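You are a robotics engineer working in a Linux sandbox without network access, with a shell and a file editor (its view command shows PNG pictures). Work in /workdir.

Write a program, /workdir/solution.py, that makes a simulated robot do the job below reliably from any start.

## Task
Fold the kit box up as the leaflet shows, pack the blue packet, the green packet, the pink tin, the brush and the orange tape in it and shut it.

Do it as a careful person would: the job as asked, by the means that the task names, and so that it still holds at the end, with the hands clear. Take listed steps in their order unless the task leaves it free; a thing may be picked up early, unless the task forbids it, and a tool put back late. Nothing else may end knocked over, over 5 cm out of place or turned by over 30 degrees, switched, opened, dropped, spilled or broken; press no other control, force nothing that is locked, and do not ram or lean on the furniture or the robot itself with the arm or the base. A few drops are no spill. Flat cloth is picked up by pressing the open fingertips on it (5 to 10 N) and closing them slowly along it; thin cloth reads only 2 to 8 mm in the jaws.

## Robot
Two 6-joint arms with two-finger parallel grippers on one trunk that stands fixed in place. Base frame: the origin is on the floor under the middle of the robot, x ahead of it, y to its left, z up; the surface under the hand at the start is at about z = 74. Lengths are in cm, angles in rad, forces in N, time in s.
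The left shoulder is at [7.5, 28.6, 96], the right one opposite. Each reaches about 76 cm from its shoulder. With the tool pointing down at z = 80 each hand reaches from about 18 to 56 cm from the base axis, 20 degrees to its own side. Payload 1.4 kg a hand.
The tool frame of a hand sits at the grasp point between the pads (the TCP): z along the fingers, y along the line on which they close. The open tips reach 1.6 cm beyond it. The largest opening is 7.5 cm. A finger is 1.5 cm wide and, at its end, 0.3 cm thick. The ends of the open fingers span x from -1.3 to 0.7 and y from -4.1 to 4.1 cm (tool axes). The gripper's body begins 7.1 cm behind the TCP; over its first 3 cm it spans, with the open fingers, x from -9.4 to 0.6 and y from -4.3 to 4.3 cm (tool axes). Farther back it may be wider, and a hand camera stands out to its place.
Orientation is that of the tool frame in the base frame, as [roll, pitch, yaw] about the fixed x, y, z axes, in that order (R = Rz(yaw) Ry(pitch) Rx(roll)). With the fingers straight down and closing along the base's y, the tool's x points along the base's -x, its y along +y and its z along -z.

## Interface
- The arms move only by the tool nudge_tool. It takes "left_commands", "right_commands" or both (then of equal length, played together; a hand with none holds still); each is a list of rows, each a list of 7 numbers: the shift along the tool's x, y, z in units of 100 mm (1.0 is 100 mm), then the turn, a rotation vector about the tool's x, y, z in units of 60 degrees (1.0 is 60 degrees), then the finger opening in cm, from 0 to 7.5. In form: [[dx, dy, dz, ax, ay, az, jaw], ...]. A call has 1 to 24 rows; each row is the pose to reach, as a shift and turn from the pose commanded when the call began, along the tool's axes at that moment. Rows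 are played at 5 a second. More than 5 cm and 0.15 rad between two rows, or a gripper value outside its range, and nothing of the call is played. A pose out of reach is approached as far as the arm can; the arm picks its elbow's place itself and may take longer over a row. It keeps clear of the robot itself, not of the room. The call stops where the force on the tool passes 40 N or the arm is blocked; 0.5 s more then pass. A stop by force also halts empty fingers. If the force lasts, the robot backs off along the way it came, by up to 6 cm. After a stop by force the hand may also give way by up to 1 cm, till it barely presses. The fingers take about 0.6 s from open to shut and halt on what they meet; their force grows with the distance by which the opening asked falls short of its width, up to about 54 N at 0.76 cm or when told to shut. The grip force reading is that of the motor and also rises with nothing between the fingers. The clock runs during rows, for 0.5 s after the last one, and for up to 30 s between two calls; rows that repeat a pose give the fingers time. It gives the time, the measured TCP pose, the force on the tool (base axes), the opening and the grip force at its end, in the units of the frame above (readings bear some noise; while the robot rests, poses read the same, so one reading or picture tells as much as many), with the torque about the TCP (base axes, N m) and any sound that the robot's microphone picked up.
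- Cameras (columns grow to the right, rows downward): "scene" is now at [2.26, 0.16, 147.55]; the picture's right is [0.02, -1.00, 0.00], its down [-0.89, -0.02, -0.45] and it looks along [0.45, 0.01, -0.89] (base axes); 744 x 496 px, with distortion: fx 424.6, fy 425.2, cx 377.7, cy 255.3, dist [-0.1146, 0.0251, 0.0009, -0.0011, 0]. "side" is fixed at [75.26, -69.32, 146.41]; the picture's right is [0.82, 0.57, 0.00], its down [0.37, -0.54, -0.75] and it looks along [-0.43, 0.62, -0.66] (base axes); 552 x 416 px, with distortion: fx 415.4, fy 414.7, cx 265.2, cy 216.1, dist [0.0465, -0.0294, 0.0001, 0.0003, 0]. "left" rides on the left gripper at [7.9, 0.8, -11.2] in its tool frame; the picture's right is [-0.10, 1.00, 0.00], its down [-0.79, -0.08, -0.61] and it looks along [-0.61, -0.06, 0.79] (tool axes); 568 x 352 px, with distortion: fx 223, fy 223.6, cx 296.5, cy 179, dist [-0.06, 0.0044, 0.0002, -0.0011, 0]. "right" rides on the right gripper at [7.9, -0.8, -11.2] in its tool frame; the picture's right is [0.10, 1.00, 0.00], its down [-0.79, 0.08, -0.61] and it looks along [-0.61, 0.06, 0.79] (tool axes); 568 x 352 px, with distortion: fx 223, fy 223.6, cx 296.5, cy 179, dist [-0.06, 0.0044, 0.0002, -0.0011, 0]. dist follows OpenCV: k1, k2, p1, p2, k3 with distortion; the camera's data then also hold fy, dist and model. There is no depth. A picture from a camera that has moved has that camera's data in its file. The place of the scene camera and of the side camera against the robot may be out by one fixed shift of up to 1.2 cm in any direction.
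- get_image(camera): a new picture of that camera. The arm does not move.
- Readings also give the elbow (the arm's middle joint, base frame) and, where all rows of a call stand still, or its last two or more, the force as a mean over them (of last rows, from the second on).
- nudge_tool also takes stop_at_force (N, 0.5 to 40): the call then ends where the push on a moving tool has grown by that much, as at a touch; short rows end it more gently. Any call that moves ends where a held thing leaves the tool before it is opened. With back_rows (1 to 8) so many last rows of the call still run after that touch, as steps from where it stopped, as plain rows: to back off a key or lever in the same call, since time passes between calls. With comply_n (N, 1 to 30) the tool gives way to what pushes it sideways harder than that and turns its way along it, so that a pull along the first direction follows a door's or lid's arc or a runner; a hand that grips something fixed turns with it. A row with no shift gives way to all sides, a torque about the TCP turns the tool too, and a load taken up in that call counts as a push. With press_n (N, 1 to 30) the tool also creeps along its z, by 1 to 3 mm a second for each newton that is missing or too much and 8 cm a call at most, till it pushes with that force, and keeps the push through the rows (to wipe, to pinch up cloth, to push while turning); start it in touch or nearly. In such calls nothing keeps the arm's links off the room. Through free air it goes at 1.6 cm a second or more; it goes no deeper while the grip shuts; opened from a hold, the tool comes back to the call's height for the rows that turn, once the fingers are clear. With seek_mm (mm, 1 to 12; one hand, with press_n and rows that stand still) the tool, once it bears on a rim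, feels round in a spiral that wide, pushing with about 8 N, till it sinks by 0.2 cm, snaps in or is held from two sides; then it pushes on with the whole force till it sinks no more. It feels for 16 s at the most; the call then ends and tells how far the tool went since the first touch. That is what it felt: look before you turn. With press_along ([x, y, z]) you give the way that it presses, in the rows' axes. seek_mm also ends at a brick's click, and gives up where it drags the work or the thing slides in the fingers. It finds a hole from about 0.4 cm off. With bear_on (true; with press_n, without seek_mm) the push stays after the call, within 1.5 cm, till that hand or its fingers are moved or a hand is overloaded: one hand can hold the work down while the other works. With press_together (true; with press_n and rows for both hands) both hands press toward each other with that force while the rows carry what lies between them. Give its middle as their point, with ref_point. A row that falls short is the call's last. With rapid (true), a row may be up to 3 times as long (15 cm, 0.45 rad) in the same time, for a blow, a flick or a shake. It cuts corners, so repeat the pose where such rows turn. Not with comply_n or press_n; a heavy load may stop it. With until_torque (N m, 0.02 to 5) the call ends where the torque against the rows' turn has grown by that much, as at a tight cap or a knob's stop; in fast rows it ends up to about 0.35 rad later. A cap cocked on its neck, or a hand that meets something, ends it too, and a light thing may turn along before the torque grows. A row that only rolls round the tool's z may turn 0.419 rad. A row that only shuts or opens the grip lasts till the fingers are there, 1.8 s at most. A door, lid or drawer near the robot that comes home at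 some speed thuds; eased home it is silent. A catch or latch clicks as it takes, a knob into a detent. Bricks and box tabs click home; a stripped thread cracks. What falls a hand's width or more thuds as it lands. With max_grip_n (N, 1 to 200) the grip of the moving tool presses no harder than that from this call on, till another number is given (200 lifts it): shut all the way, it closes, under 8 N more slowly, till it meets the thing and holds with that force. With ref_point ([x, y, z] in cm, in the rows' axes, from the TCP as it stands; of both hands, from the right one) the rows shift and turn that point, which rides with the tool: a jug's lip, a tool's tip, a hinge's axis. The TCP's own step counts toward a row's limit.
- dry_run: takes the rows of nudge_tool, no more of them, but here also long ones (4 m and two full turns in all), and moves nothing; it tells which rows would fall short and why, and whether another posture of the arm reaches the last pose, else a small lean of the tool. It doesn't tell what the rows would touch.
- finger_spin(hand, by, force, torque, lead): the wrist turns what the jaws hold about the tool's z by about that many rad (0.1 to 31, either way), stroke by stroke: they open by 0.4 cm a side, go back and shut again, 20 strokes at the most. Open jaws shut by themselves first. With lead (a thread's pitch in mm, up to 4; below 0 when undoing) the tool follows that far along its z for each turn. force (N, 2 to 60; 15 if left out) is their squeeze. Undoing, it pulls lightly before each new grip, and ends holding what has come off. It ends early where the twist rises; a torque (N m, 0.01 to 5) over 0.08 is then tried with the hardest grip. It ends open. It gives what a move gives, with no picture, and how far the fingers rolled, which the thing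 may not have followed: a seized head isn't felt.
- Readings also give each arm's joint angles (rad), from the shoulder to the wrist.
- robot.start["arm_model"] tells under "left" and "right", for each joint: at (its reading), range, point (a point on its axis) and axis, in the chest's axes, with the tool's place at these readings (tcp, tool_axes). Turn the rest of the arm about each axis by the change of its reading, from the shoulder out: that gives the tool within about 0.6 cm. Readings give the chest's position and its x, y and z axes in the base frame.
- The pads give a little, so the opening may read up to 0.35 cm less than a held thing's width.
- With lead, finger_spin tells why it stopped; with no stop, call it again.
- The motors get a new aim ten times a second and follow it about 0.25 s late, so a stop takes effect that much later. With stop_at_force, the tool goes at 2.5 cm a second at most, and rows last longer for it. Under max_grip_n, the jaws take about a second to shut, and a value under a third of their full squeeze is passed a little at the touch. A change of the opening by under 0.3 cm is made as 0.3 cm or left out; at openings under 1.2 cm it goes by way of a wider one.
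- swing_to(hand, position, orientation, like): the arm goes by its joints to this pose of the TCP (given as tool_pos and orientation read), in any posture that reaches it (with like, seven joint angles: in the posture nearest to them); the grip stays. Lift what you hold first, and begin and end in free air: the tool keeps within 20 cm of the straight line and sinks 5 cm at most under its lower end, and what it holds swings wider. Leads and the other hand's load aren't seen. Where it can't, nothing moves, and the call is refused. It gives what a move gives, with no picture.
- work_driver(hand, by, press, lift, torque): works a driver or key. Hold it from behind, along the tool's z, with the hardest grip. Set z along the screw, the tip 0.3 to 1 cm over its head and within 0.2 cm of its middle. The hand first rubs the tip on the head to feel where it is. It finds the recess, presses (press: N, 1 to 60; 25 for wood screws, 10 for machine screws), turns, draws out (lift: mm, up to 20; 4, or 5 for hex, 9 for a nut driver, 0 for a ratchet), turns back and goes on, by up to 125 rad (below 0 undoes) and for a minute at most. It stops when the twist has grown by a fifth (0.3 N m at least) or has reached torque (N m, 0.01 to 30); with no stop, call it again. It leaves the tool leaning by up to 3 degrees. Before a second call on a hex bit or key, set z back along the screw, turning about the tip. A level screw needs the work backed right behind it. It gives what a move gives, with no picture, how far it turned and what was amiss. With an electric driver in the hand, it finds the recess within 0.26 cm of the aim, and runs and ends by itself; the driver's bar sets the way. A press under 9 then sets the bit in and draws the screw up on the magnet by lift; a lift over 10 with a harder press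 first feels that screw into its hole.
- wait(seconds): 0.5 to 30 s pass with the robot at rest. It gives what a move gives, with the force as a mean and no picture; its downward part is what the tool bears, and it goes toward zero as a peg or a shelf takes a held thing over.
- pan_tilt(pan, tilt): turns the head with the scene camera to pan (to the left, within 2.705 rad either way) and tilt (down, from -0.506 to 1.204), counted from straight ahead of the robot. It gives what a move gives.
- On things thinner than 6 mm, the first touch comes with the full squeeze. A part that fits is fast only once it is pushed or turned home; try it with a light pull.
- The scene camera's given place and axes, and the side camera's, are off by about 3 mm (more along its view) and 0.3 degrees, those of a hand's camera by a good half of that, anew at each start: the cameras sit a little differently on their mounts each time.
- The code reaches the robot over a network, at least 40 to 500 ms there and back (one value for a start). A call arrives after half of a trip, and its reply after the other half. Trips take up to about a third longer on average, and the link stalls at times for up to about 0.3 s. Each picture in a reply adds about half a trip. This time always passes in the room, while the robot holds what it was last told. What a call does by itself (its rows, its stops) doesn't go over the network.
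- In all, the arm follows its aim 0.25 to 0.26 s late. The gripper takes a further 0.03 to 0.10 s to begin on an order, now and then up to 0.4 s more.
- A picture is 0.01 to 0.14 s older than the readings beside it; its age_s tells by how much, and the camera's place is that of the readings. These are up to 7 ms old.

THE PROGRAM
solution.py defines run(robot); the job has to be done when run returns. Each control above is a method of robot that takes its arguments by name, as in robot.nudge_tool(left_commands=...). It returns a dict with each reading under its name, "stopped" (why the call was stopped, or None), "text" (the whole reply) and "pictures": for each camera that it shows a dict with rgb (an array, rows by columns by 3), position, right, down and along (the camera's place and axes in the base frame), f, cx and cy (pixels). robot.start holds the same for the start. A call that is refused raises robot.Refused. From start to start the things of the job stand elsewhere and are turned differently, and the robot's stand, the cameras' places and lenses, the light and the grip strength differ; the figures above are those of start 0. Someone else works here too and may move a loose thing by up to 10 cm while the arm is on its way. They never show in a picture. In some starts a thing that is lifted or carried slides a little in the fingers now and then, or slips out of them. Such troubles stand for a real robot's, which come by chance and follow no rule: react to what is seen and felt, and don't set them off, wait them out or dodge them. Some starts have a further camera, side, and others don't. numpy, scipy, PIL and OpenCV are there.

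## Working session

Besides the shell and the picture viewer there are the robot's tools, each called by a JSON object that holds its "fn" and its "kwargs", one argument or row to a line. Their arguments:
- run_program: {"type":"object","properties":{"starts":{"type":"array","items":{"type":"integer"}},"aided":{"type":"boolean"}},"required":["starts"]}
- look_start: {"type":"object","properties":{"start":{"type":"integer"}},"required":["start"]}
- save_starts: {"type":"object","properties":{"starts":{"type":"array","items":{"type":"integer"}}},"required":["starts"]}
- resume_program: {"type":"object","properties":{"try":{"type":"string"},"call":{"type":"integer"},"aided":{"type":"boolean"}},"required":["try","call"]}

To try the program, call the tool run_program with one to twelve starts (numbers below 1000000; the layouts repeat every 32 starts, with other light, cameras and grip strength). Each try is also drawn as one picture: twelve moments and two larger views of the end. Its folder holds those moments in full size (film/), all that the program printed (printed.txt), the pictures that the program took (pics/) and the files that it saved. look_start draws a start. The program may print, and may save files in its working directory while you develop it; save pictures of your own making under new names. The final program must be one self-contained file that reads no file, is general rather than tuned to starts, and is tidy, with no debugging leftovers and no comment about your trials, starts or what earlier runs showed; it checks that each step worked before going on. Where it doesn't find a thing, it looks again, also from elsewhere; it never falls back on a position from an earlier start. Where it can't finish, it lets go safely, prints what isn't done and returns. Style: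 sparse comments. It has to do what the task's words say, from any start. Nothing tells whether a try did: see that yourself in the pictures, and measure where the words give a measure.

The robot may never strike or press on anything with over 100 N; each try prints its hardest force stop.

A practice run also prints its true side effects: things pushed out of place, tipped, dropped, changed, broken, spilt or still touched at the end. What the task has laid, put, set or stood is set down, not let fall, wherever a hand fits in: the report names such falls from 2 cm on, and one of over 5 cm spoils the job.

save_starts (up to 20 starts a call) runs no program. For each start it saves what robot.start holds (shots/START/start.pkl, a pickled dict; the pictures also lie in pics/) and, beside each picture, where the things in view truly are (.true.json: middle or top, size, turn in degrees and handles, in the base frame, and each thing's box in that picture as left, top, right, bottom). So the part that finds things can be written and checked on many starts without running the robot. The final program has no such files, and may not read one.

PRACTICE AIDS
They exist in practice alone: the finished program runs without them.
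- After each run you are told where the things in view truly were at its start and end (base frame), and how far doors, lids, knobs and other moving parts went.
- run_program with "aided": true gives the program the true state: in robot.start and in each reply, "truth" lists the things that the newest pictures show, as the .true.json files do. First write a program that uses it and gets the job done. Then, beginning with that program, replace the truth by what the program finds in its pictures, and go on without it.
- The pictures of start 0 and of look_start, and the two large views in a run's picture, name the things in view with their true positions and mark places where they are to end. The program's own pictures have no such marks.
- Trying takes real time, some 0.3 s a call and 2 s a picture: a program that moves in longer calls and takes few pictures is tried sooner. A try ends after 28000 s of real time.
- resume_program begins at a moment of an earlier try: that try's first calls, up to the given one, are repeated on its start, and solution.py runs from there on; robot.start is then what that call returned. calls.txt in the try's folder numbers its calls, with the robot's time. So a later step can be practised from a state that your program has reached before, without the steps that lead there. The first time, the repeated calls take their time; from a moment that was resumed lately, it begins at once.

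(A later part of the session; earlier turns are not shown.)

```bash
cd /workdir; cat src/a_base.py src/b_reach.py src/c_arm.py src/d_box.py
```

```text
import re

import numpy as np
import cv2
from scipy.spatial.transform import Rotation

DEG = np.pi / 180
EX, EY, EZ = np.eye(3)
HANDS = ('left', 'right')
OTHER = dict(left='right', right='left')
TABLE = 74.
TIP = np.array([0.05, 0., 1.6])


class Trouble(Exception):
    """A step that did not work."""


class Cramped(Trouble):
    """A step that the arms cannot do with the box where it is."""


def vec(*a):
    return np.array(a, float)


def norm(v):
    return np.linalg.norm(v, axis=-1)


def unit(v):
    v = np.asarray(v, float)
    return v / norm(v)[..., None]


def dot(a, b):
    return (a * b).sum(-1)


def cross(a, b):
    a, b = np.asarray(a, float), np.asarray(b, float)
    return a[..., [1, 2, 0]] * b[..., [2, 0, 1]] - a[..., [2, 0, 1]] * b[..., [1, 2, 0]]


def along(amount, direction):
    return np.asarray(amount, float)[..., None] * direction


def turned(R, v):
    return (R @ np.asarray(v, float)[..., None])[..., 0]


def skew(a):
    return cross(np.eye(3), np.asarray(a, float)[..., None, :])


def spin(axis, angle):
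    K, a = skew(axis), np.asarray(angle, float)[..., None, None]
    return np.eye(3) + np.sin(a) * K + (1 - np.cos(a)) * (K @ K)


def rotv(v):
    v = np.asarray(v, float)
    if v.ndim == 1:
        return cv2.Rodrigues(v)[0]
    return spin(v / (norm(v)[..., None] + 1e-12), norm(v))


def logr(R):
    w = vec(R[2, 1] - R[1, 2], R[0, 2] - R[2, 0], R[1, 0] - R[0, 1]) / 2
    s, c = np.sqrt(w @ w), (R[0, 0] + R[1, 1] + R[2, 2] - 1) / 2
    if c < -0.9:
        return Rotation.from_matrix(R).as_rotvec()
    return w * (np.arctan2(s, c) / s if s > 1e-9 else 1.)


def frame(z, x):
    z, x = np.broadcast_arrays(unit(z), np.asarray(x, float))
    x = unit(x - along(dot(z, x), z))
    return np.stack([x, cross(z, x), z], -1)


def wrap(a, period=2 * np.pi):
    return (a + period / 2) % period - period / 2


def grid(*values):
    """Every combination of the values, one flat array for each."""
    return [a.ravel() for a in np.meshgrid(*[np.asarray(v, float) for v in values], indexing='ij')]


# ---------------------------------------------------------------- reach and clearance

LOW, HIGH = vec(-2.58, -1.54, .3, -1.54, .03, -2.06), vec(3.02, 2.06, 3.05, 1.54, 3.11, 2.06)
# x, y, z, radius, share of the jaw's opening in y
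BALLS = np.array([[-4.4, 0, -12, 3.2, 0], [7.9, 0, -11.2, 2.2, 0], [3, 0, -12, 1, 0], [-4.4, 0, -16.7, 3.6, 0]] +
                 [[x, y * s, z, r, k * s] for s in (1, -1) for x, y, z, r, k in
                  ((-1.2, 2.6, -8.6, 2.5, 0), (-7.6, 2.6, -8.6, 2.5, 0), (-1.3, .8, -2.8, 1.9, .5),
                   (-1.2, 1.3, -5.8, 2, .5), (-5.2, 1.3, -5.8, 2, .5))])
RADII = np.r_[BALLS[:, 3], 4.2, 4.5, 4, 4.5, 6.5, 7]
HULL = np.array([[7.9, 0, -11.2, 2.8, 0], [-4.4, 0, -16.7, 4, 0]] +
                [[x, y * s, z, r, k * s] for s in (1, -1) for x, y, z, r, k in
                 ((-9.4, 4.3, -7.1, 1, 0), (.6, 4.3, -7.1, 0, 0), (-8, 2.8, -5.8, .5, .5), (.7, 2.8, -5.8, 0, .5))])


def pitched(out, angle):
    return along(np.sin(angle), out) + along(np.cos(angle), EZ)


def on_hand(table, tip, R, jaw):
    local = table[:, :3] - TIP + along(np.asarray(jaw)[..., None] * table[:, 4], EY)
    return tip[..., None, :] + local @ np.swapaxes(R, -1, -2)


def posture(side, tip, R):
    """Nominal joint angles, spare reach (cm) and points on the forearm for arrays of fingertip poses."""
    z, x = R[..., 2], R[..., 0]
    w = tip - 4.41 * x - 18.25 * z
    turn = np.arctan2(w[..., 1] - 30 * side, w[..., 0] - 6)
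    out = along(np.cos(turn), EX) + along(np.sin(turn), EY)
    n = cross(EZ, out)
    pitch = np.arctan2(dot(z, out), z[..., 2]) % (2 * np.pi)
    link = pitched(out, pitch)
    wrist, shoulder = w - 7.39 * link, vec(6, 30 * side, 96) + 2 * out
    a, b = dot(wrist - shoulder, out), wrist[..., 2] - 96
    d = np.hypot(a, b)
    bend = np.arccos(np.clip((d * d - 26.4 ** 2 - 25.22 ** 2) / (2 * 26.4 * 25.22), -1, 1))
    lift = np.arctan2(a, b) - np.arctan2(25.22 * np.sin(bend), 26.4 + 25.22 * np.cos(bend))
    inward = cross(n, link)
    q = np.stack([-side * turn, lift, bend + .242, pitch - lift - bend - .242,
                  np.pi / 2 + side * np.arcsin(np.clip(dot(z, n), -1, 1)),
                  -side * np.arctan2(dot(cross(inward, x), z), dot(inward, x))], -1)
    spare = np.minimum(51.3 - d, 20 * np.minimum(q - LOW, HIGH - q).min(-1))
    elbow = shoulder + 26.4 * pitched(out, lift)
    return q, spare, np.stack([w - 5 * inward] + [wrist + (elbow - wrist) * t for t in (0, .25, .5, .75, 1)], -2)


def tip_pose(side, q):
    """The inverse of posture."""
    turn, lift, bend, pitch, yaw, roll = np.moveaxis(q, -1, 0)
    out = along(np.cos(turn), EX) + along(-side * np.sin(turn), EY)
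    n, link = cross(EZ, out), pitched(out, lift + bend + pitch)
    z = along(np.sin(yaw), link) - along(side * np.cos(yaw), n)
    x = turned(spin(z, -side * roll), cross(n, link))
    w = vec(6, 30 * side, 96) + 2 * out + 26.4 * pitched(out, lift) + 25.22 * pitched(out, lift + bend - .242) + 7.39 * link
    return w + 4.41 * x + 18.25 * z, frame(z, x)


def covering(tip, R, jaw, forearm):
    return np.concatenate([on_hand(BALLS, tip, R, jaw), forearm], -2)


def plate_gap(balls):
    return (np.hypot(np.maximum(balls[..., 0] - 16, 0), np.maximum(balls[..., 2] - 90, 0)) - RADII).min(-1) - 1


def arm_gap(balls, others):
    """Gap between arrays of covered arms and one list of covered arms."""
    others, radii = others.reshape(-1, 3), np.resize(RADII, others.size // 3)
    square = dot(balls, balls)[..., None] + dot(others, others) - 2 * balls @ others.T
    return ((np.sqrt(np.maximum(square, 0)) - radii).min(-1) - RADII).min(-1)


def floor_gap(tip, R, jaw):
    return (on_hand(HULL, tip, R, jaw)[..., 2] - HULL[:, 3]).min(-1) - TABLE


def hand_gap(tip, R, jaw, points):
    """A lower bound of the distance from the hand to the nearest of the points."""
    x, y, z = np.moveaxis((points - tip[..., None, :]) @ R, -1, 0)
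    y, back = abs(y), -z
    wide = y - np.asarray(jaw)[..., None] / 2
    finger = np.maximum.reduce([x - .65, (-x - .65 - back) * .71, -x - 8, -wide, (wide - .3 - .34 * back) * .95, z, back - 8.7])
    body = np.maximum.reduce([x - .6, -x - 9.4, y - 4.3, 8.7 - back, back - 22])
    camera = np.maximum.reduce([x - 10.2, -x, y - 2.8, 10.4 - back, back - 15.5])
    return np.minimum(np.minimum(finger, body), camera).min(-1, initial=99.)


def strained(tip, R, force):
    """Roughly the pose to command so that the fingertips push with that force; and the wrist's twist."""
    lever = R @ vec(4.41, 0, 21.1)
    twist = cross(lever, force) / 900
    return tip + cross(twist, lever) + .2 * force, rotv(twist) @ R, norm(twist)


def leanings(limit, step=10, rolls=24):
    """Tool orientations that point down within so many degrees."""
    a, b, roll = grid(*[np.arange(-limit, limit + 1, step)] * 2, np.arange(rolls) * 2 * np.pi / rolls)
    return (rotv((along(a, EX) + along(b, EY)) * DEG) @ spin(EZ, roll) @ frame(-EZ, -EX))[np.hypot(a, b) <= limit + 3]


def key(tip, R, jaw=0., force=(0, 0, 0), moment=(0, 0, 0)):
    """A waypoint: fingertip pose, opening and the push that the hand is to exert there."""
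    return [np.asarray(v, float) for v in (tip, R, jaw, force, moment)]


class Stroke:
    """Alternative runs of waypoints, as arrays over (alternative, waypoint)."""

    def __init__(self, keys, cost=0., end=0., **traits):
        shapes = ((3,), (3, 3), (), (3,), (3,))
        n = np.broadcast_shapes((1,), *[v.shape[:v.ndim - len(s)] for k in keys for v, s in zip(k, shapes)])
        self.tip, self.R, self.jaw, self.force, self.moment = (
            np.stack([np.broadcast_to(k[i], n + s) for k in keys], 1) for i, s in enumerate(shapes))
        self.cost, self.end, self.index = np.zeros(n) + cost, np.zeros(n) + end, np.arange(n[0])
        self.__dict__.update(traits)

    def only(self, chosen):
        new = Stroke.__new__(Stroke)
        new.__dict__ = {name: v[chosen] for name, v in self.__dict__.items()}
        return new

    def moved(self, R, t):
        new = self.only(slice(None))
        new.tip, new.R, new.force, new.moment = self.tip @ R.T + t, R @ self.R, self.force @ R.T, self.moment @ R.T
        return new

    def keys(self, i=0):
        return [key(*k) for k in zip(self.tip[i], self.R[i], self.jaw[i], self.force[i], self.moment[i])]

    def balls(self, side):
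        poses = (self.tip, self.R), strained(self.tip, self.R, self.force)[:2]
        return np.concatenate([covering(tip, R, self.jaw, posture(side, tip, R)[2]) for tip, R in poses], 1)


# ---------------------------------------------------------------- arms

JOINTS = [0, 1, 3, 4, 5, 6]
STIFF = vec(80, 80, 80, 10, 10, 10)                      # N m / rad
DRAG, LOAD_DRAG = vec(.42, .42, .36, .11, .115, .115), 0.15
FLEX = vec(.04, .04, .03, .42, .35, .35) * DEG           # rad / N m, beyond the encoders
PLAY = vec(.16, .07, .02, .03, .08, .06) * DEG


class Arm:
    """Kinematics of one arm and a model of its soft joints."""

    def __init__(self, name, start):
        m, chest = start['arm_model'][name], np.array(start['chest position'])
        self.name, self.side = name, 1 if name == 'left' else -1
        self.q0 = np.array(m['at'])[JOINTS]
        self.lo, self.hi = np.array(m['range'])[JOINTS].T
        self.points = np.array(m['point'])[JOINTS] + chest
        self.axes = np.array([unit(m['axis'][j]) for j in JOINTS])
        self.gens = [(skew(a), skew(a) @ skew(a)) for a in self.axes]
        self.p0 = np.array(m['tcp']) + chest
        self.R0 = Rotation.from_matrix(np.array(m['tool_axes']).T).as_matrix()
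        self.offset = np.zeros(6)
        self.read(start)
        self.cmd = self.q.copy()
        self.aim = self.fk(self.q)[:2]
        self.jaw = self.width
        self.rub = np.zeros(6)
        self.force = np.zeros(6)
        self.goal = None
        self.way = self.q.copy()
        self.lost = False

    def fk(self, q):
        R, t = np.eye(3), np.zeros(3)
        P, A = np.empty((6, 3)), np.empty((6, 3))
        d = q - self.q0
        s, c = np.sin(d), 1 - np.cos(d)
        for i, (K, KK) in enumerate(self.gens):
            P[i], A[i] = R @ self.points[i] + t, R @ self.axes[i]
            R = R + R @ (s[i] * K + c[i] * KK)
            t = P[i] - R @ self.points[i]
        return R @ self.p0 + t, R @ self.R0, P, A

    def ik(self, p, R, q, steps=40):
        """Joint angles for a TCP pose, and what is left of the error in cm."""
        q = np.array(q, float)
        for _ in range(steps):
            pc, Rc, P, A = self.fk(q)
            e = np.concatenate([p - pc, 20 * logr(R @ Rc.T)])
            if e @ e < 1e-5:
                break
            J = np.vstack([cross(A, pc - P).T, 20 * A.T])
            d = np.linalg.solve(J.T @ J + np.eye(6) * min(4., .05 + e @ e), J.T @ e)
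            new = np.clip(q + d * min(1., .5 / max(abs(d).max(), 1e-9)), self.lo, self.hi)
            if abs(new - q).max() < 1e-5:
                break
            q = new
        return q, float(np.sqrt(e @ e))

    def read(self, reply):
        p = np.array(reply[self.name + '_tool_pos'])
        R = Rotation.from_euler('xyz', reply[self.name + '_orientation']).as_matrix()
        self.q = self.ik(p, R, np.array(reply[self.name + '_joint angles'])[JOINTS])[0]
        self.width, self.squeeze = reply[self.name + '_grip_width'], reply[self.name + '_finger_force']

    def planned(self):
        p, R = self.fk(self.way)[:2]
        return p + R @ TIP, R

    def balls(self):
        poses = self.planned(), (self.aim[0] + self.aim[1] @ TIP, self.aim[1])
        return np.array([covering(tip, R, self.jaw, posture(self.side, tip, R)[2]) for tip, R in poses])

    def lose_track(self, cmd):
        self.cmd, self.aim, self.goal = cmd, self.fk(cmd)[:2], None
        self.force = np.zeros(6)
        self.way, self.lost = self.true_q(), True

    def torques(self, q, force):
        """Joint torques of the arm's weight and of a push by the tool."""
        p, R, P, A = self.fk(q)
        mass = vec(0, 1.2, 1., .45, .35, .6) * 9.8
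        at = np.array([P[0], (P[1] + P[2]) / 2, (P[2] + P[3]) / 2, P[4], P[5], p + R @ vec(-4, 0, -8)])
        moment = np.cumsum((mass[:, None] * at)[::-1], 0)[::-1] - np.cumsum(mass[::-1])[::-1, None] * P
        weight = (cross(moment, -EZ) * A).sum(1) / 100
        return weight, (cross(A, p + R @ TIP - P) @ force[:3] + A @ force[3:]) / 100

    def hidden(self, q, force, rub):
        """True joint angles minus read ones."""
        weight, push = self.torques(q, force)
        return self.offset + FLEX * (weight - push) - PLAY * rub

    def true_q(self):
        return self.q + self.hidden(self.q, self.force, self.rub)

    def pose(self):
        p, R = self.fk(self.true_q())[:2]
        return p + R @ TIP, R

    def lag(self):
        """Joint torques that the motors exert beyond the arm's weight."""
        return (self.cmd - self.q) * STIFF

    def felt(self):
        """The push of the tool, as the joints' deflection shows it."""
        p, R, P, A = self.fk(self.q)
        weight, push = self.torques(self.q, self.force)
        drag = DRAG + LOAD_DRAG * abs(push - weight)
        J = cross(A, p + R @ TIP - P) / 100 / drag[:, None]
        return np.linalg.lstsq(J, self.lag() / drag - self.rub, rcond=None)[0]

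    def commands(self, track):
        """Motor aims for a list of (true joint angles, push): deflection and friction are added in."""
        out, last, rub = [], self.q if self.goal is None else self.goal, self.rub
        for theta, force in track:
            weight, push = self.torques(theta, force)
            q = theta - self.offset - FLEX * (weight - push)
            rub = np.clip(rub + (q - last) / (0.12 * DEG), -1, 1)
            last = q
            drag = DRAG + LOAD_DRAG * abs(push - weight)
            out.append(np.clip(q + PLAY * rub + (push + rub * drag) / STIFF, self.lo + .004, self.hi - .004))
        self.rub, self.goal, self.force, self.way = rub, last, np.array(track[-1][1], float), track[-1][0]
        return out


# ---------------------------------------------------------------- the box

# Box frame: u across, v from the front wall toward the lid, z up from the table.
CARD = .3


def sprung(angle):
    """Where a crease comes to rest after it was folded so far."""
    return .6 * (angle - 20)


def both_sides(half):
    return half + [(-u, v) for u, v in half[::-1]]


def panel_table():
    """name: parent, middle of the crease, outward direction, outline; all as the blank lies flat."""
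    table = {
        'base': (None, (0, 0), (0, 1), both_sides([(10.15, -9.15), (10.15, 9.15)])),
        'front': ('base', (0, -9.15), (0, -1), both_sides([(10.2, -14.2), (10.2, -9.15)])),
        'top': ('front', (0, -14.2), (0, -1), both_sides([(9.85, -14.9), (9.85, -14.2)])),
        'inner': ('top', (0, -14.9), (0, -1), both_sides([(9.55, -19.82), (9.85, -14.9)])),
        'back': ('base', (0, 9.15), (0, 1), both_sides([(10.2, 9.15), (10.2, 14.2)])),
        'lid': ('back', (0, 14.2), (0, 1), both_sides([(9.7, 14.2), (9.7, 31.55)])),
        'flap': ('lid', (0, 31.55), (0, 1), both_sides([(9.4, 31.55), (8.15, 35.92)]))}
    ear = [(10.5, 8.8), (15.05, 8.8), (15.05, 12.8), (13.9, 14.7), (10.5, 14.7)]
    wing = [(9.7, 15.), (11.6, 16.05), (13.1, 18.), (14.05, 19.6), (14.05, 29.5), (9.7, 31.05)]
    for s, tag in ((1, '+'), (-1, '-')):
        def mirrored(points, t=1):
            return [(s * u, t * v) for u, v in points][::s * t]
        table['side' + tag] = 'base', (10.15 * s, 0), (s, 0), mirrored([(10.15, -8.8), (15.2, -8.8), (15.2, 8.8), (10.15, 8.8)])
        table['front ear' + tag] = 'side' + tag, (12.8 * s, -8.8), (0, -1), mirrored(ear, -1)
        table['back ear' + tag] = 'side' + tag, (12.8 * s, 8.8), (0, 1), mirrored(ear)
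        table['wing' + tag] = 'lid', (9.7 * s, 24.5), (s, 0), mirrored(wing)
    return table


class Panel:
    def __init__(self, parent, crease, out, outline):
        self.parent, self.crease, self.out = parent, vec(*crease, CARD / 2), vec(*out, 0)
        self.axis = cross(self.out, EZ)
        self.corners = np.array([(u, v, CARD / 2) for u, v in outline])
        self.length = ((self.corners - self.crease) @ self.out).max()
        self.rim = np.vstack([np.linspace(a, b, int(norm(b - a) / 1.2) + 1, endpoint=False)
                              for a, b in zip(self.corners, np.roll(self.corners, -1, 0))])


PANELS = {name: Panel(*row) for name, row in panel_table().items()}


def panel_frames(angle):
    """For each panel the motion (R, t) that takes it from lying flat to its place in the box frame."""
    frames = {'base': (np.eye(3), np.zeros(3))}
    for name, panel in PANELS.items():
        if panel.parent:
            Q, (R, t) = rotv(along(angle[name] * DEG, panel.axis)), frames[panel.parent]
            frames[name] = R @ Q, t + turned(R, panel.crease - Q @ panel.crease)
    return frames


def placement(pose):
    return rotv(EZ * pose[2]), vec(pose[0], pose[1], TABLE)


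def family(name):
    return [name] + [n for child, panel in PANELS.items() if panel.parent == name for n in family(child)]


class Box:
    def __init__(self, pose):
        self.pose = np.array(pose, float)
        self.angle = dict.fromkeys(PANELS, 0.)

    def angles(self):
        return np.array([list(self.angle.values())])

    def rims(self, skip=(), **angles):
        """Points on the panels' outlines, in the box frame."""
        frames = panel_frames({**self.angle, **angles})
        return np.vstack([PANELS[n].rim[:0 if n in skip else None] @ R.T + t for n, (R, t) in frames.items()])

    def raised(self, skip=(), **angles):
        points = self.rims(skip, **angles)
        return points[points[:, 2] > 1.2]

    def world(self, points, pose=None):
        R, t = placement(self.pose if pose is None else pose)
        return points @ R.T + t

    def local(self, points):
        R, t = placement(self.pose)
        return (points - t) @ R
```

```bash
cd /workdir; cat src/e_rig.py src/f_eyes.py src/x_aid.py src/x_main.py
```

```text
# ---------------------------------------------------------------- moving

def badness(margins):
    return np.exp(-margins.clip(-20)).sum(1) + 25 * (margins.min(1) < 0)


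class Plan:
    """The alternative of a stroke that a hand is to play."""

    def __init__(self, arm, stroke, i, score, margin):
        self.arm, self.hand, self.stroke = arm, arm.name, stroke.only([i])
        self.keys, self.index, self.score, self.margin = stroke.keys(i), stroke.index[i], score, margin

    def balls(self):
        return self.stroke.balls(self.arm.side)[0]


class Rig:
    """Both arms: playing waypoints, choosing among strokes and travelling clear of things."""

    def __init__(self, robot):
        self.robot = robot
        self.arms = {hand: Arm(hand, robot.start) for hand in HANDS}
        self.room, self.box = Room(), None
        self.random = np.random.default_rng(0)
        self.heard, self.last, self.failures, self.cramped = '', None, [], False

    def note(self, reply):
        for arm in self.arms.values():
            arm.read(reply)
        self.heard += reply['text']
        return reply

    def play(self, arm, aims, jaws, hold=1, **options):
        rows = []
        for aim, last, jaw in zip(aims, [arm.cmd] + aims, jaws):
            (p0, R0), (p1, R1) = arm.fk(last)[:2], arm.fk(aim)[:2]
            n = int(max(norm(p1 - p0) / 4.5, norm(logr(R0.T @ R1)) / .135)) + 1
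            rows += [(last + (aim - last) * i / n, float(np.clip(jaw, 0, 7.5))) for i in range(1, n + 1)]
        rows += rows[-1:] * hold
        for i in range(0, len(rows), 24):
            (p0, R0), commands = arm.aim, []
            for arm.cmd, arm.jaw in rows[i:i + 24]:
                p, R = arm.aim = arm.fk(arm.cmd)[:2]
                commands.append([*(R0.T @ (p - p0) / 10), *(logr(R0.T @ R) / (60 * DEG)), arm.jaw])
            reply = self.note(self.robot.nudge_tool(**{arm.name + '_commands': commands}, **options))
            if reply['stopped']:
                for each in self.arms.values():
                    each.lose_track(each.q)
                raise Trouble(f"the {arm.name} arm {reply['stopped']}")
            short = re.search(r'out of reach[^:]*: row (\d+)', reply['text'])
            if short:
                arm.lose_track(rows[i + int(short[1]) - 1][0])
                raise Trouble(f'the {arm.name} arm fell short')

    def move(self, arm, keys, step=2., **options):
        """Go through waypoints in straight lines."""
        theta, (p0, R0), push0, jaw0 = arm.way, arm.planned(), arm.force, arm.jaw
        track, jaws = [], []
        for p, R, jaw, force, moment in keys:
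            push, turn = np.r_[force, moment], logr(R0.T @ R)
            n = int(max(norm(p - p0) / step, norm(turn) / min(.11, step * .06), norm(force - push0[:3]) / 4)) + 1
            for t in np.arange(1, n + 1) / n:
                Rt = R0 @ rotv(turn * t)
                theta = arm.ik(p0 + (p - p0) * t - Rt @ TIP, Rt, theta)[0]
                track.append((theta, push0 + (push - push0) * t))
                jaws.append(jaw0 + (jaw - jaw0) * t if jaw > 0 else 0.)
            p0, R0, push0, jaw0 = p, R, push, jaw
        self.play(arm, arm.commands(track), jaws, **options)

    def settle(self, arm, waypoint, bias, limit):
        """Go to a waypoint against an unknown load; gives how far beyond it the arm had to aim."""
        for again in range(4):
            self.move(arm, [key(waypoint[0] + bias, *waypoint[1:])], step=1.)
            better = np.clip(bias + waypoint[0] - arm.pose()[0], -limit, limit)
            if norm(better - bias) < .25:
                break
            bias = better
        return bias

    def grip(self, arm, jaw, force=200, hold=2):
        self.play(arm, [arm.cmd], [jaw], hold=hold, max_grip_n=force)
        return arm.width

    def obstacles(self, skip=()):
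        points = [self.box.world(self.box.raised(skip))] if self.box else []
        return np.vstack(points + [self.room.loose(skip)])

    def shunned(self, hand, stroke):
        """What it costs each alternative to resemble one that has failed."""
        return sum(4 * np.exp(-norm(stroke.tip[:, 0] - f.keys[0][0]) / 4 - norm(norm(stroke.R[:, 0] - f.keys[0][1])) / .4)
                   for f in self.failures if f.hand == hand)

    def choose(self, stroke, points=None, others=None, hands=HANDS, paired=False):
        """The best alternative of a stroke, by its margins to the arm's limits and to things."""
        best = None
        for hand in hands:
            arm, s = self.arms[hand], stroke
            tip, R, twist = strained(s.tip, s.R, s.force)
            q, spare = posture(arm.side, s.tip, s.R)[:2]
            jump = abs(np.diff(q, axis=1)).max((1, 2), initial=0)
            M = np.c_[np.minimum(spare, posture(arm.side, tip, R)[1]).min(1) - 1, (.22 - twist.max(1)) * 40, (1.3 - jump) * 6,
                      2 * floor_gap(s.tip, s.R, s.jaw).min(1), self.room.footing(s.tip, s.R, s.jaw, s.force)]
            cost = s.cost + self.shunned(hand, s)
            rank = badness(M) + cost
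            order = np.argsort(rank)
            for first in range(0, len(order), 250):
                keep = order[first:first + 250]
                if best and rank[keep[0]] > min(best.score, 30):
                    break
                part = s.only(keep)
                balls = part.balls(arm.side)
                planned = balls[:, :s.tip.shape[1]]
                margins = [M[keep], 2 * plate_gap(balls).min(1) - .4, self.room.gap(planned).min(1),
                           planned[..., len(BALLS):, 2].min((1, 2)) - TABLE - 5]
                if points is not None:
                    margins.append(2 * hand_gap(part.tip, part.R, part.jaw, points).min(1))
                if paired:
                    margins.append(np.min([arm_gap(balls[:, k], other) for k, other in enumerate(others[:s.tip.shape[1]])], 0) - 2.5)
                elif others is not None:
                    margins.append(arm_gap(balls, others).min(1) - 3)
                margins = np.column_stack(margins)
                score = badness(margins) + cost[keep]
                i = score.argmin()
                if best is None or score[i] < best.score:
                    best = Plan(arm, part, i, score[i], margins[i].min())
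                    best.margins = margins[i]
        return best

    def clearances(self, arm, q, jaw, points, carried):
        tip, R = tip_pose(arm.side, q)
        forearm = posture(arm.side, tip, R)[2]
        balls = covering(tip, R, jaw, forearm)
        low = np.minimum(floor_gap(tip, R, jaw), tip[..., 2] - abs(R[..., 2, 1]) * jaw / 2 - TABLE)
        gaps = [plate_gap(balls) + 1, self.room.gap(balls), arm_gap(balls, self.arms[OTHER[arm.name]].balls()) - 2,
                low - 1 - carried, hand_gap(tip - carried * EZ, R, jaw, points), hand_gap(tip, R, jaw, points),
                np.maximum(norm(forearm[..., :2] - vec(2, 0)) - 12, 10 - forearm[..., 0]).min(-1)]
        return np.stack(gaps, -1)

    def travel(self, arm, goal, carried=0., speed=.13):
        """Go by the joints to a waypoint, round whatever is in the way."""
        tip, R, jaw = goal[:3]
        start, end = arm.way, arm.ik(tip - R @ TIP, R, posture(arm.side, tip, R)[0])[0]
        wide, points = max(jaw, arm.width), self.obstacles()
        ends = self.clearances(arm, np.array([start, end]), wide, points, carried)

        def samples(route):
            legs = [np.linspace(a, b, int(abs(b - a).max() / speed) + 2)[1:] for a, b in zip(route, route[1:])]
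            return np.vstack(legs)

        def lifted(q, by):
            return q - by * vec(0, 1, 0, -.5, 0, 0)

        best = None
        for attempt in range(120):
            if attempt < 4:
                by = .12 * attempt
                route = [start, lifted(start, by), lifted(end, by), end] if by else [start, end]
            else:
                noise = self.random.normal(size=(2, 6)) * vec(.2, .2, .2, .3, .3, .3) * min(2., attempt / 30)
                share = self.random.uniform(0, .4, 2)
                vias = np.array([start + (end - start) * share[0], end + (start - end) * share[1]])
                route = [start, *np.clip(lifted(vias, self.random.uniform(0, .45)) + noise, LOW + .1, HIGH - .1), end]
            q = samples(route)
            need = np.minimum.reduce([np.full((len(q), 1), 2.) + 0 * ends[0]] +
                                     [e - .2 + 3 * abs(q - at).max(1)[:, None] for e, at in zip(ends, (start, end))])
            slack = (self.clearances(arm, q, wide, points, carried) - need).min()
            if best is None or slack > best[0]:
                best = slack, q
            if slack > 0:
                break
        if best[0] < -1.2:
            raise Cramped(f'no free way for the {arm.name} arm')
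        self.play(arm, arm.commands([(q, np.zeros(6)) for q in best[1]]), [jaw] * len(best[1]))

    def park(self, arm, others=None):
        """Draw an arm back, clear of where the other one is and is going."""
        turn, reach = grid((-10, 5, 20, 35, 50), (21, 26))
        out = along(np.cos(turn * DEG), EX) + along(arm.side * np.sin(turn * DEG), EY)
        stroke = Stroke([key(vec(6, 30 * arm.side, 97) + along(reach, out), frame(.2 * out - EZ, -out), arm.jaw)],
                        cost=abs(turn - 35) / 50 + reach / 100)
        there = self.arms[OTHER[arm.name]].balls()
        plan = self.choose(stroke, others=there if others is None else np.vstack([there, others]), hands=[arm.name])
        if norm(arm.planned()[0] - plan.keys[0][0]) > 1:
            self.travel(arm, plan.keys[0])

    def begin(self, plan):
        self.park(self.arms[OTHER[plan.hand]], plan.balls())
        self.last = plan
        self.travel(plan.arm, plan.keys[0])

    def withdraw(self, arm):
        """Let go, back away from the work and take up the thread after a stop."""
        for attempt in range(3):
            try:
                tip, R = arm.pose()
                jaw = 7.5 if arm.width > .5 else 3.
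                if tip[2] < TABLE + 20 and attempt < 2:
                    self.move(arm, [key(tip, R, arm.jaw)])
                    self.grip(arm, jaw)
                    back, up, inward = grid((0, 2, 4.5), (0, 3, 6), (0, 3, 6))
                    away = tip - along(back, R[:, 2])
                    end = away + along(up, EZ) + along(inward, unit((vec(6, 30 * arm.side, 0) - tip) * vec(1, 1, 0)))
                    stroke = Stroke([key(away, R, jaw), key(end, R, jaw)], cost=9 - back - .7 * up + .2 * inward)
                    self.move(arm, self.choose(stroke, others=self.arms[OTHER[arm.name]].balls(), hands=[arm.name]).keys)
                if arm.lost:
                    q, (p, R) = arm.q.copy(), arm.fk(arm.q)[:2]
                    self.note(self.robot.swing_to(hand=arm.name, position=list(p), like=list(np.insert(q, 2, 0)),
                                                  orientation=list(Rotation.from_matrix(R).as_euler('xyz'))))
                    arm.cmd, arm.aim, arm.goal, arm.lost = q, (p, R), None, False
                return
            except (Trouble, self.robot.Refused):
                continue


# ---------------------------------------------------------------- watching the box

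MOUNT = np.r_[[.13] * 3, [.17 * DEG] * 3]
UNKNOWN = np.r_[[DEG] * 6, [.6] * 3, [.3 * DEG] * 3, [2 * DEG] * 6, MOUNT, [2 * DEG] * 6, MOUNT]
UNSTEADY = np.r_[vec(.1, .1, .1, .3, .3, .3) * DEG, MOUNT / 6]
GROUPS = [['side+'], ['side-'], ['front', 'top', 'inner'], ['back', 'lid'], ['wing+'], ['wing-'], ['flap']] + [[n] for n in NAMES if 'ear' in n]
FIXED = .1                                               # the doubt, in degrees, about a crease that cannot move


def least(name):
    return -50 if 'ear' in name else -10 if name in ('back', 'lid') else -2


class Eyes(Rig):
    """Keeps the box's pose and angles, and the errors of the cameras and joints, fitted to the pictures."""

    def __init__(self, robot):
        super().__init__(robot)
        self.tally = {camera: np.zeros((160, 160)) for camera in CAMERAS}
        self.error, self.spread = np.zeros(36), np.diag(UNKNOWN ** 2)
        self.doubt, self.pressed, self.tucked = dict.fromkeys(PANELS, FIXED), set(), False

    def view(self, camera, reply=None):
        picture = (reply or self.robot.get_image(camera=camera))['pictures'][camera]
        return View(camera, picture, self.arms, self.tally[camera], self.error.reshape(3, 12)[CAMERAS.index(camera)])

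    def expect(self, name, angle, doubt=15.):
        self.box.angle[name], self.doubt[name] = angle, doubt

    def probes(self, view):
        """Points that should look like card (1) or not (-1), on the panels whose angles are sure."""
        sure = ~KIN[[self.doubt[name] > (3 if name in ('back', 'lid') else 8) for name in NAMES]].any(0)
        outline = Outline(view, self.box.pose, self.box.angles(), np.flatnonzero(sure[OWNER])[::2])
        point, normal, free = outline.point[0], outline.normal[0], outline.free[0]
        points = [point[~free][::2]] + [point[free] + k * normal[free] for k in (-.3, -1.2, .3, 1.2)]
        return np.vstack(points), np.repeat((.6, 1, 1, -1, -1), [len(p) for p in points])

    def locate(self, views, shift):
        """Search for the box's pose within about so many cm; gives how well the best one fits."""
        probes = [(view, self.box.local(points), signs) for view in views for points, signs in [self.probes(view)]]
        spread, old = shift * vec(1, 1, .04), self.box.pose

        def score(poses):
            return sum(view.likeness(placed(points, poses), 0) @ signs for view, points, signs in probes) - dot(*[(poses - old) / spread] * 2)

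        crowd = old + spread * self.random.normal(size=(int(150 * shift), 3))
        self.box.pose, best = search(score, np.vstack([old, crowd]), spread * .8 / shift ** .5, self.random)
        return best

    def align(self, view):
        """A first guess of the errors of a hand that is not calibrated yet."""
        (points, signs), own = self.probes(view), np.repeat(CAMERAS, 12) == view.camera
        root = np.linalg.cholesky(self.spread[own][:, own])

        def score(draws):
            twist = draws @ (view.twists @ root).T
            return view.likeness((points - view.C - twist[:, None, :3]) @ rotv(twist[:, 3:]) + view.C, 0) @ signs - dot(draws, draws) / 2

        return own * np.tile(root @ search(score, self.random.normal(size=(600, 12)), .5, self.random, 8)[0], 3)

    def scan(self, views, group, expected):
        """Try other angles for a group of creases; gives how far that changed them."""
        index, doubt = [NAMES.index(name) for name in group], np.array([self.doubt[name] for name in group])
        old, chosen = self.box.angles(), np.flatnonzero(KIN[index[0]][OWNER])[::2]
        low, high = least(group[0]), 112

        def score(values):
            angles = np.repeat(old, len(values), 0)
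            angles[:, index] = values
            far = dot(*[(values - expected[index]) / np.maximum(doubt, 4)] * 2)
< truncated 83 characters >iew.arm else 1) for view in views)
                    - 4 * np.log(1 + far / 2) - 99 * ((values < low) | (values > high)).any(1))

        if len(group) == 1:
            crowd, rounds = np.arange(low, high, 3.)[:, None], 1
        else:
            draws = self.random.normal(size=(300 if doubt.max() > 5 else 60, len(group)))
            draws[::2] *= 2.5
            crowd, rounds = np.clip(expected[index] + np.maximum(doubt, 3) * draws, low, high), 3
        best = search(score, np.vstack([old[0, index], crowd]), 3., self.random, rounds)[0]
        self.box.angle.update(zip(group, best))
        return abs(best - old[0, index]).max()

    def refine(self, views, angles, guess):
        """Fit everything to the edges; also gives the share of the box's contour that is seen where it should be."""
        n, noise = len(NAMES), np.zeros(12 * len(views))
        x, mean = np.r_[self.box.pose, guess, self.box.angles()[0], noise], np.r_[self.box.pose, self.error, angles, noise]
        doubt = np.maximum(list(self.doubt.values()), np.minimum(abs(self.box.angles()[0] - angles), 10))
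        known = np.diag(np.r_[.7, .7, .03, UNKNOWN, doubt, np.tile(UNSTEADY, len(views))] ** -2.)
        known[3:39, 3:39] = np.linalg.inv(self.spread)
        for reach in (5, 4, 3, 2):
            angles, rows = x[None, 39:39 + n], []
            R, t = (a[0] for a in stacked_frames(x[:3], angles))
            axes, creases = turned(R, [p.axis for p in PANELS.values()]), turned(R, [p.crease for p in PANELS.values()]) + t
            for k, view in enumerate(views):
                lasting, passing = 3 + 12 * CAMERAS.index(view.camera) + np.arange(12), 39 + n + 12 * k + np.arange(12)
                view.place(x[lasting] + x[passing])
                outline = Outline(view, x[:3], angles)
                (offset, clarity), point, normal = outline.offsets(reach + 2 * bool(view.arm)), outline.point[0], outline.normal[0]
                J, contour = np.zeros((len(point), len(x))), outline.free[0] & ~HINGED
                J[:, :3] = np.c_[normal[:, :2], cross(point - vec(*x[:2], 0), normal)[:, 2]]
                J[:, lasting] = J[:, passing] = -np.c_[normal, cross(point - view.C, normal)] @ view.twists
                J[:, 40:39 + n] = (dot(cross(axes, point[:, None] - creases), normal[:, None]) * KIN.T[OWNER])[:, 1:] * DEG
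                sigma = np.hypot(outline.scale[0], np.where(contour, .06, .13))
                rows.append((J / sigma[:, None], offset / sigma, clarity, contour))
            J, offset, clarity, contour = (np.concatenate(a) for a in zip(*rows))
            step = np.zeros(len(x))
            for width in np.maximum(reach / vec(1.5, 2.5, 3.5), 1.2):
                weight = .4 * np.clip(clarity, 0, 1.5) * (clarity > .15) / (1 + ((offset - J @ step) / width) ** 2) ** 2
                total = known + J.T @ (J * weight[:, None])
                step = np.linalg.solve(total, J.T @ (weight * offset) - known @ (x - mean))
            x = x + step
        seen = contour & (abs(clarity) > .3)
        return x, np.linalg.inv(total), ((clarity > .3) & (abs(offset - J @ step) < 2))[seen].sum() / (seen.sum() + 5)

    def fit(self, views, shift, learn=False):
        """Update the box, and if wanted the errors, from pictures; gives whether they agree with the result."""
        pose, angles, guess = self.box.pose, self.box.angles()[0], self.error
        self.locate(views[:1] if learn else views, shift)
        for view in views[1:] if learn else ():
            guess = guess + self.align(view)
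        free = [name for name in NAMES if self.doubt[name] > FIXED]
        for again in range(3):
            groups = [[name for name in group if name in free] for group in GROUPS]
            change = max([self.scan(views, group, angles) for group in groups if group], default=0)
            if again and change < 7:
                break
            x, spread, self.share = self.refine(views, angles, guess)
            self.box.pose = x[:3]
            self.box.angle.update({name: x[39 + NAMES.index(name)] for name in free})
        if self.share < .6:
            self.box.pose, self.box.angle = pose, dict(zip(NAMES, angles))
            return False
        for name in free:
            i = 39 + NAMES.index(name)
            self.expect(name, np.clip(x[i], least(name), 115), spread[i, i] ** .5 + FIXED)
        if learn:
            self.error, self.spread = x[3:39], spread[3:39, 3:39]
            for arm, error in zip(self.arms.values(), self.error.reshape(3, 12)[1:, :6]):
                arm.way, arm.offset = arm.way + error - arm.offset, error
        return True

    def glance(self, hand=None, shift=1.5, learn=False):
        """Look with the head and a hand; gives whether the box was made out."""
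        self.doubt = {name: np.hypot(doubt, 1.5 * (doubt > FIXED)) for name, doubt in self.doubt.items()}
        self.views = [self.view(camera) for camera in ('scene', hand) if camera]
        if not (self.fit(self.views, shift, learn) or self.fit(self.views, 7, learn)):
            return False
        self.room.items.update(self.room.spot(self.views[0], self.box, self.random))
        return True

    def look(self, hand=None, shift=1.5):
        if not self.glance(hand, shift):
            raise Trouble('the box is not seen where it should be')

    def viewpoint(self, arm, target, tilt=.3, roll=0.):
        """Take a hand to about the target, its camera looking outward from there."""
        shoulder = vec(6, 30 * arm.side, target[2])
        out, (back, up, share) = unit(target - shoulder), grid((0, 3, 6, 10, 15), (0, 3, 7), (1, .5))
        R = rotv(cross(out, EZ) * tilt) @ spin(EZ, roll * share * arm.side) @ frame(-EZ, -out)
        stroke = Stroke([key(target - along(back, out) + along(up, EZ), R, 3.)], (back + up) / 4 - share)
        self.begin(self.choose(stroke, self.obstacles(), hands=[arm.name]))

    def stand_back(self):
        for arm in sorted(self.arms.values(), key=lambda arm: -arm.planned()[0][2]):
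            self.park(arm)

    def review(self):
        """Look from wherever it takes to make out the box again."""
        self.stand_back()
        if self.glance(shift=6):
            return
        self.doubt = {name: 20. if doubt > FIXED else doubt for name, doubt in self.doubt.items()}
        for arm in self.arms.values():
            self.viewpoint(arm, vec(self.box.pose[0] - 6, self.box.pose[1] + 10 * arm.side, TABLE + 18))
            if self.glance(arm.name, 4):
                return

    def find_blank(self):
        self.room.survey(self.view('scene', self.robot.start), self.random)
        self.stand_back()
        for pan, tilt in ((0, 1.07), (0, .9), (.3, 1.07), (-.3, 1.07)):
            self.robot.pan_tilt(pan=pan, tilt=tilt)
            view, guesses = self.view('scene'), []
            for x, y, yaw in zip(*grid([43], (-12, 12), (0, np.pi))):
                self.box = Box((x, y, yaw))
                guesses.append((self.locate([view], 9), tuple(self.box.pose)))
            self.box = Box(max(guesses)[1])
            if self.room.survey(view, self.random) and self.glance(learn=True):
                return
        raise Trouble('the blank and the leaflet are not found')

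    def calibrate(self):
        """Both hands look at the flat blank from several sides, which shows the errors of their joints."""
        for arm in self.arms.values():
            good = 0
            for x, y, z, tilt, roll in ((-4, 16, 16, .2, 0), (-6, 13, 12, .3, 1.1), (6, 14, 14, .6, -.9), (-8, 18, 10, 0, -.5),
                                        (-10, -3, 12, .3, .6), (-2, 3, 11, .5, -.4), (-8, 8, 18, .1, .3), (0, 10, 15, .3, -.2)):
                if good < 6:
                    self.viewpoint(arm, self.box.world(8 * EY) + vec(x, y * arm.side, z), tilt, roll)
                    good += self.glance(arm.name, learn=True)
            if good < 3:
                raise Trouble(f'the {arm.name} camera does not make out the blank')
import pickle, os, glob, time
np.set_printoptions(precision=1, suppress=True, linewidth=200)
import builtins
def print(*a):
    with open('log.txt', 'a') as f: builtins.print(*a, file=f)
TRUE = {'front': 'front wall', 'top': 'wall top', 'inner': 'inner wall', 'back': 'back wall', 'lid': 'lid', 'flap': 'lid flap'}
for _t, _w in (('+', 'right'), ('-', 'left')):
    TRUE.update({'side' + _t: _w + ' side', 'front ear' + _t: _w + ' front ear', 'back ear' + _t: _w + ' back ear', 'wing' + _t: _w + ' lid wing'})
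SHORT = {n: ''.join(w[0] for w in n.split())+(n[-1] if n[-1] in '+-' else n[1:3]) for n in TRUE}


SEEN = {}


class Spy:
    def __init__(s, robot):
        s.r, s.start, s.Refused, s.n, s.T, s.clock, s.fresh = robot, robot.start, robot.Refused, 0, {}, robot.start['clock'], {}
        s.take(robot.start)

    def take(s, r):
        s.clock = r.get('clock', s.clock)
        s.P = (getattr(s, 'P', None) if 'P' in s.__dict__ else [])[-3:] + [(c, {**{k: v for k, v in p.items() if k != 'rgb'}, 'n': s.n}) for c, p in (r.get('pictures') or {}).items()]
        for t in r.get('truth', []): s.T[t['name']] = t; s.fresh[t['name']] = s.n

    def __getattr__(s, name):
        def call(**k):
            r = getattr(s.r, name)(**k); s.n += 1; s.take(r)
            if name == 'nudge_tool':
                s.reply = r
                odd = [l for l in r['text'].split('\n') if not l.startswith(('left_', 'right_', 'chest', 'head', 'clock', 'truth', 'stops so far')) and 'joints allow' not in l and l]
                if odd: print('   ', s.n, ' / '.join(odd)[:400])
            return r
        return call

    def pics(s, n): return dict(s.P[-n:])

    def angles(s):
        A = {n: s.T['kit box ' + w]['now'] for n, w in TRUE.items() if 'kit box ' + w in s.T}
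        if 'lid' in A and 'centre' in s.T['kit box lid'] and s.fresh['kit box lid'] >= s.fresh.get('kit box back wall', -1) and s.T['kit box lid']['centre'][2] > 75:
            p = Box(s.pose()).local(vec(*s.T['kit box lid']['centre'])); l = A['lid'] * DEG
            A['back'] = (np.arctan2(p[2] - .15, p[1] - 9.15) - np.arctan2(8.68 * np.sin(l), 5.05 + 8.68 * np.cos(l))) / DEG
        return A

    def pose(s):
        b = s.T['kit box']; return vec(*b['centre'][:2], b['yaw'] * DEG)


class Dev:
    def log(self, what, plan, *more):
        T, E = self.robot.angles(), dict(self.box.angle)
        if not T: T = E
        for X in (T, E):
            if 'top' in X and 'inner' in X: X['inner'] += X['top']
        new = [n for n, a in T.items() if n in E and (abs(a - SEEN.get(n, (0, 0))[0]) > 2.5 or abs(E[n] - SEEN.get(n, (0, 0))[1]) > 4)]
        A = ' '.join('%s %.0f%s%.0f' % (SHORT[n], E[n], '/' if self.robot.n - self.robot.fresh.get('kit box ' + TRUE[n], 0) < 4 else '~', T[n]) for n in new)
        SEEN.update({n: (T[n], E[n]) for n in new})
        p = self.box.pose / vec(1, 1, DEG); e = p - self.robot.pose() / vec(1, 1, DEG) if 'kit box' in self.robot.T else 0 * p; e[2] = wrap(e[2], 360)
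        print('%d %.0fs' % (self.robot.n, self.robot.clock), what, plan and '%s m%.1f' % (plan.hand[0], plan.margin), *[round(float(m), 2) if isinstance(m, float) else m for m in more],
              '|', p.round(), e if abs(e / (1, 1, 4)).max() > .3 else '', 'sh%.2f' % self.share if self.share < .8 else '', A)

    def play(self, arm, aims, jaws, hold=1, **options):
        try:
            return super().play(arm, aims, jaws, hold, **options)
        finally:
            r = self.robot.reply; F = np.array(r[arm.name + '_contact_force'])
            if norm(F) > 15 or norm(arm.force[:3]) > 10:
                with open('forces.txt', 'a') as f: builtins.print(self.robot.n, arm.name[0], 'plan', arm.force[:3], 'read', F, 'felt', arm.felt(), 'q', arm.q, 'tip', arm.pose()[0], 'z', arm.pose()[1][:, 2], 'w %.1f' % arm.width, r['stopped'] or '', file=f)

    def glance(self, hand=None, shift=1.5, learn=False):
        D = dict(arms={h: dict(a.__dict__) for h, a in self.arms.items()}, prior=(self.box.pose.copy(), dict(self.box.angle)), doubt=dict(self.doubt), shift=shift, learn=learn,
                 error=self.error, spread=self.spread, room={k: v for k, v in self.room.__dict__.items() if k not in ('bare', 'maps')})
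        ok = super().glance(hand, shift, learn)
        D.update(pics=self.robot.pics(len(self.views)), T=dict(self.robot.T), fresh=dict(self.robot.fresh), fit=(self.box.pose.copy(), dict(self.box.angle), self.share, ok), items=dict(self.room.items))
        if not ok: print('   not seen', self.robot.n, '%.2f' % self.share)
        pickle.dump(D, open('look%04d.pkl' % self.robot.n, 'wb'))
        return ok

    def checkpoint(self, label):
        state = {k: v for k, v in self.__dict__.items() if k not in ('robot', 'arms', 'box', 'room', 'last', 'failures', 'views', 'cramped')}
        D = dict(state=state, arms={h: a.__dict__ for h, a in self.arms.items()}, box=self.box.__dict__, room={k: v for k, v in self.room.__dict__.items() if k != 'maps'}, T=self.robot.T, n=self.robot.n, label=label,
                 start={k: v for k, v in self.robot.start.items() if k != 'pictures'})
        self.note(self.robot.wait(seconds=.5)); D['n'] = self.robot.n; D['clock'] = self.robot.clock; D['tip'] = self.arms['left'].q.copy()
        if not os.environ.get('MOCK'): pickle.dump(D, open('/workdir/ck/%s_%s.pkl' % (os.path.basename(os.getcwd()), label), 'wb'))
        print('checkpoint', label, 'call', self.robot.n)


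def resumed(Job, robot):
    spy = Spy(robot)
    if robot.start['clock'] < 1: return Job(spy), None
    for f in sorted(glob.glob('/workdir/ck/*.pkl'))[::-1]:
        D = pickle.load(open(f, 'rb'))
        if abs(D['clock'] - robot.start['clock']) < .06 and abs(np.array(robot.start['left_joint angles'])[JOINTS] - D['tip']).max() < .01:
            spy.start = D['start']; job = Job(spy); job.__dict__.update(D['state']); job.box = Box(vec(0, 0, 0)); job.box.__dict__.update(D['box']); job.room.__dict__.update(D['room'])
            for h in HANDS: job.arms[h].__dict__.update(D['arms'][h])
            spy.T = {**D['T'], **spy.T}; spy.fresh = dict.fromkeys(spy.T, 0); spy.n = D['n']; print('resumed', f)
            return job, D['label']
    raise RuntimeError('no checkpoint %s' % robot.start['clock'])





class Trial(Dev, Job):
    pass


def run(robot):
    job, at = resumed(Trial, robot)
    def cal():
        job.find_blank(); job.calibrate(); r = job.room
        job.log('cal', None, vec(r.near, r.far, r.right, r.left), r.leaflet / vec(1, 1, DEG), {n[:5]: round(float(norm(p[:2] - job.robot.T[n]['centre'][:2])), 1) if n in job.robot.T else 0 for n, p in r.items.items()})
    steps = [('cal', cal)] + job.fold_up() + [('pack', job.pack_all), ('shut', job.shut)]
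    first = [n for n, f in steps].index(at) + 1 if at else 0
    for n, f in steps[first:]:
        try: f()
        except Exception:
            import traceback; print(traceback.format_exc()[-900:]); return
        job.checkpoint(n)
    job.stand_back(); print('cpu %.0f' % time.process_time())
```

```bash
cd /workdir; cat /tmp/sub.py; cat /tmp/p2.py; cat /tmp/lg.sh; cat /tmp/full.py
```

```text
def sub(path, old, new, count=1):
    s = open(path).read()
    assert old in s, (path, old)
    open(path, 'w').write(s.replace(old, new, count))
H, G, B, M, E, D, C = ['/workdir/src/' + f for f in ('h_fold.py', 'g_strokes.py', 'b_reach.py', 'x_main.py', 'e_rig.py', 'd_box.py', 'c_arm.py')]

class Trial(Dev, Job):
    verbose = False

    def tell(self, arm, what=''):
        T = self.robot.angles(); b = Box(self.robot.pose()); b.angle.update(T)
        tip, R = arm.pose(); R0 = placement(self.box.pose)[0]; Rl = R0.T @ R
        y = Rl[:, 1] * np.sign(Rl[1, 1]); p = self.box.local(tip)
        Rp, tp = panel_frames(b.angle)['inner']; loc = ((p + y * arm.width / 2) - tp) @ Rp - PANELS['inner'].crease
        print(self.robot.n, what, 'f/t/i %.0f %.0f %.0f' % (T['front'], T['top'], T['inner']), 's/e %.0f %.0f %.0f %.0f' % tuple(T.get(n, -1) for n in SIDES + EARS[2:]), 'outer', (p - y * arm.width / 2)[1:], 'inner', (p + y * arm.width / 2)[1:], 'r', -loc[1:], 'w %.2f sq %.0f' % (arm.width, arm.squeeze), 'F', (R0.T @ arm.felt())[1:])

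    def move(self, arm, keys, step=2., **options):
        if not self.verbose: return super().move(arm, keys, step, **options)
        for k in keys:
            super().move(arm, [k], step, **options); self.tell(arm)

    def held(self, *a):
        r = super().held(*a)
        self.verbose = self.box.angle['front'] > 30
        return r

    def seat(self, *a):
        raise KeyError


def run(robot):
    job, at = resumed(Trial, robot)
    try: job.fold_front()
    except Exception:
        import traceback; print(traceback.format_exc()[-100:])
#!/bin/bash
grep -v '^    [0-9]* stopped' runs/$1/log.txt | sed -e 's/ (the readings are from after the stop); the commanded pose is now the measured one//; s/; the commanded pose is now the measured one//; s/the force on the tool passed its limit at//; s/  */ /g; s/\[ /[/g; s/\. / /g' | cut -c1-${2:-170}
import sys,time,pickle; sys.path.insert(0,'/workdir'); sys.path.insert(0,'/tmp')
_t=open('/tmp/ev.py').read().replace("'a_base b_reach c_arm d_box d_view d_room e_rig f_eyes'","'a_base b_reach c_arm d_box d_view d_room e_rig f_eyes g_strokes h_fold i_pack j_shut'").replace('job=Eyes(','job=Job(')
exec(_t)
def state(run,n,s=27):
    D=look(run,n); job=Job(Fake(cam.start(s))); job.box=Box(D['fit'][0]); job.box.angle=dict(D['fit'][1]); job.room.__dict__.update(D['room']); job.room.items=dict(D['items']); job.error,job.spread=D['error'],D['spread']
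    for h in HANDS: job.arms[h].__dict__.update(D['arms'][h])
    job.log=lambda *a: None
    return job,D
```

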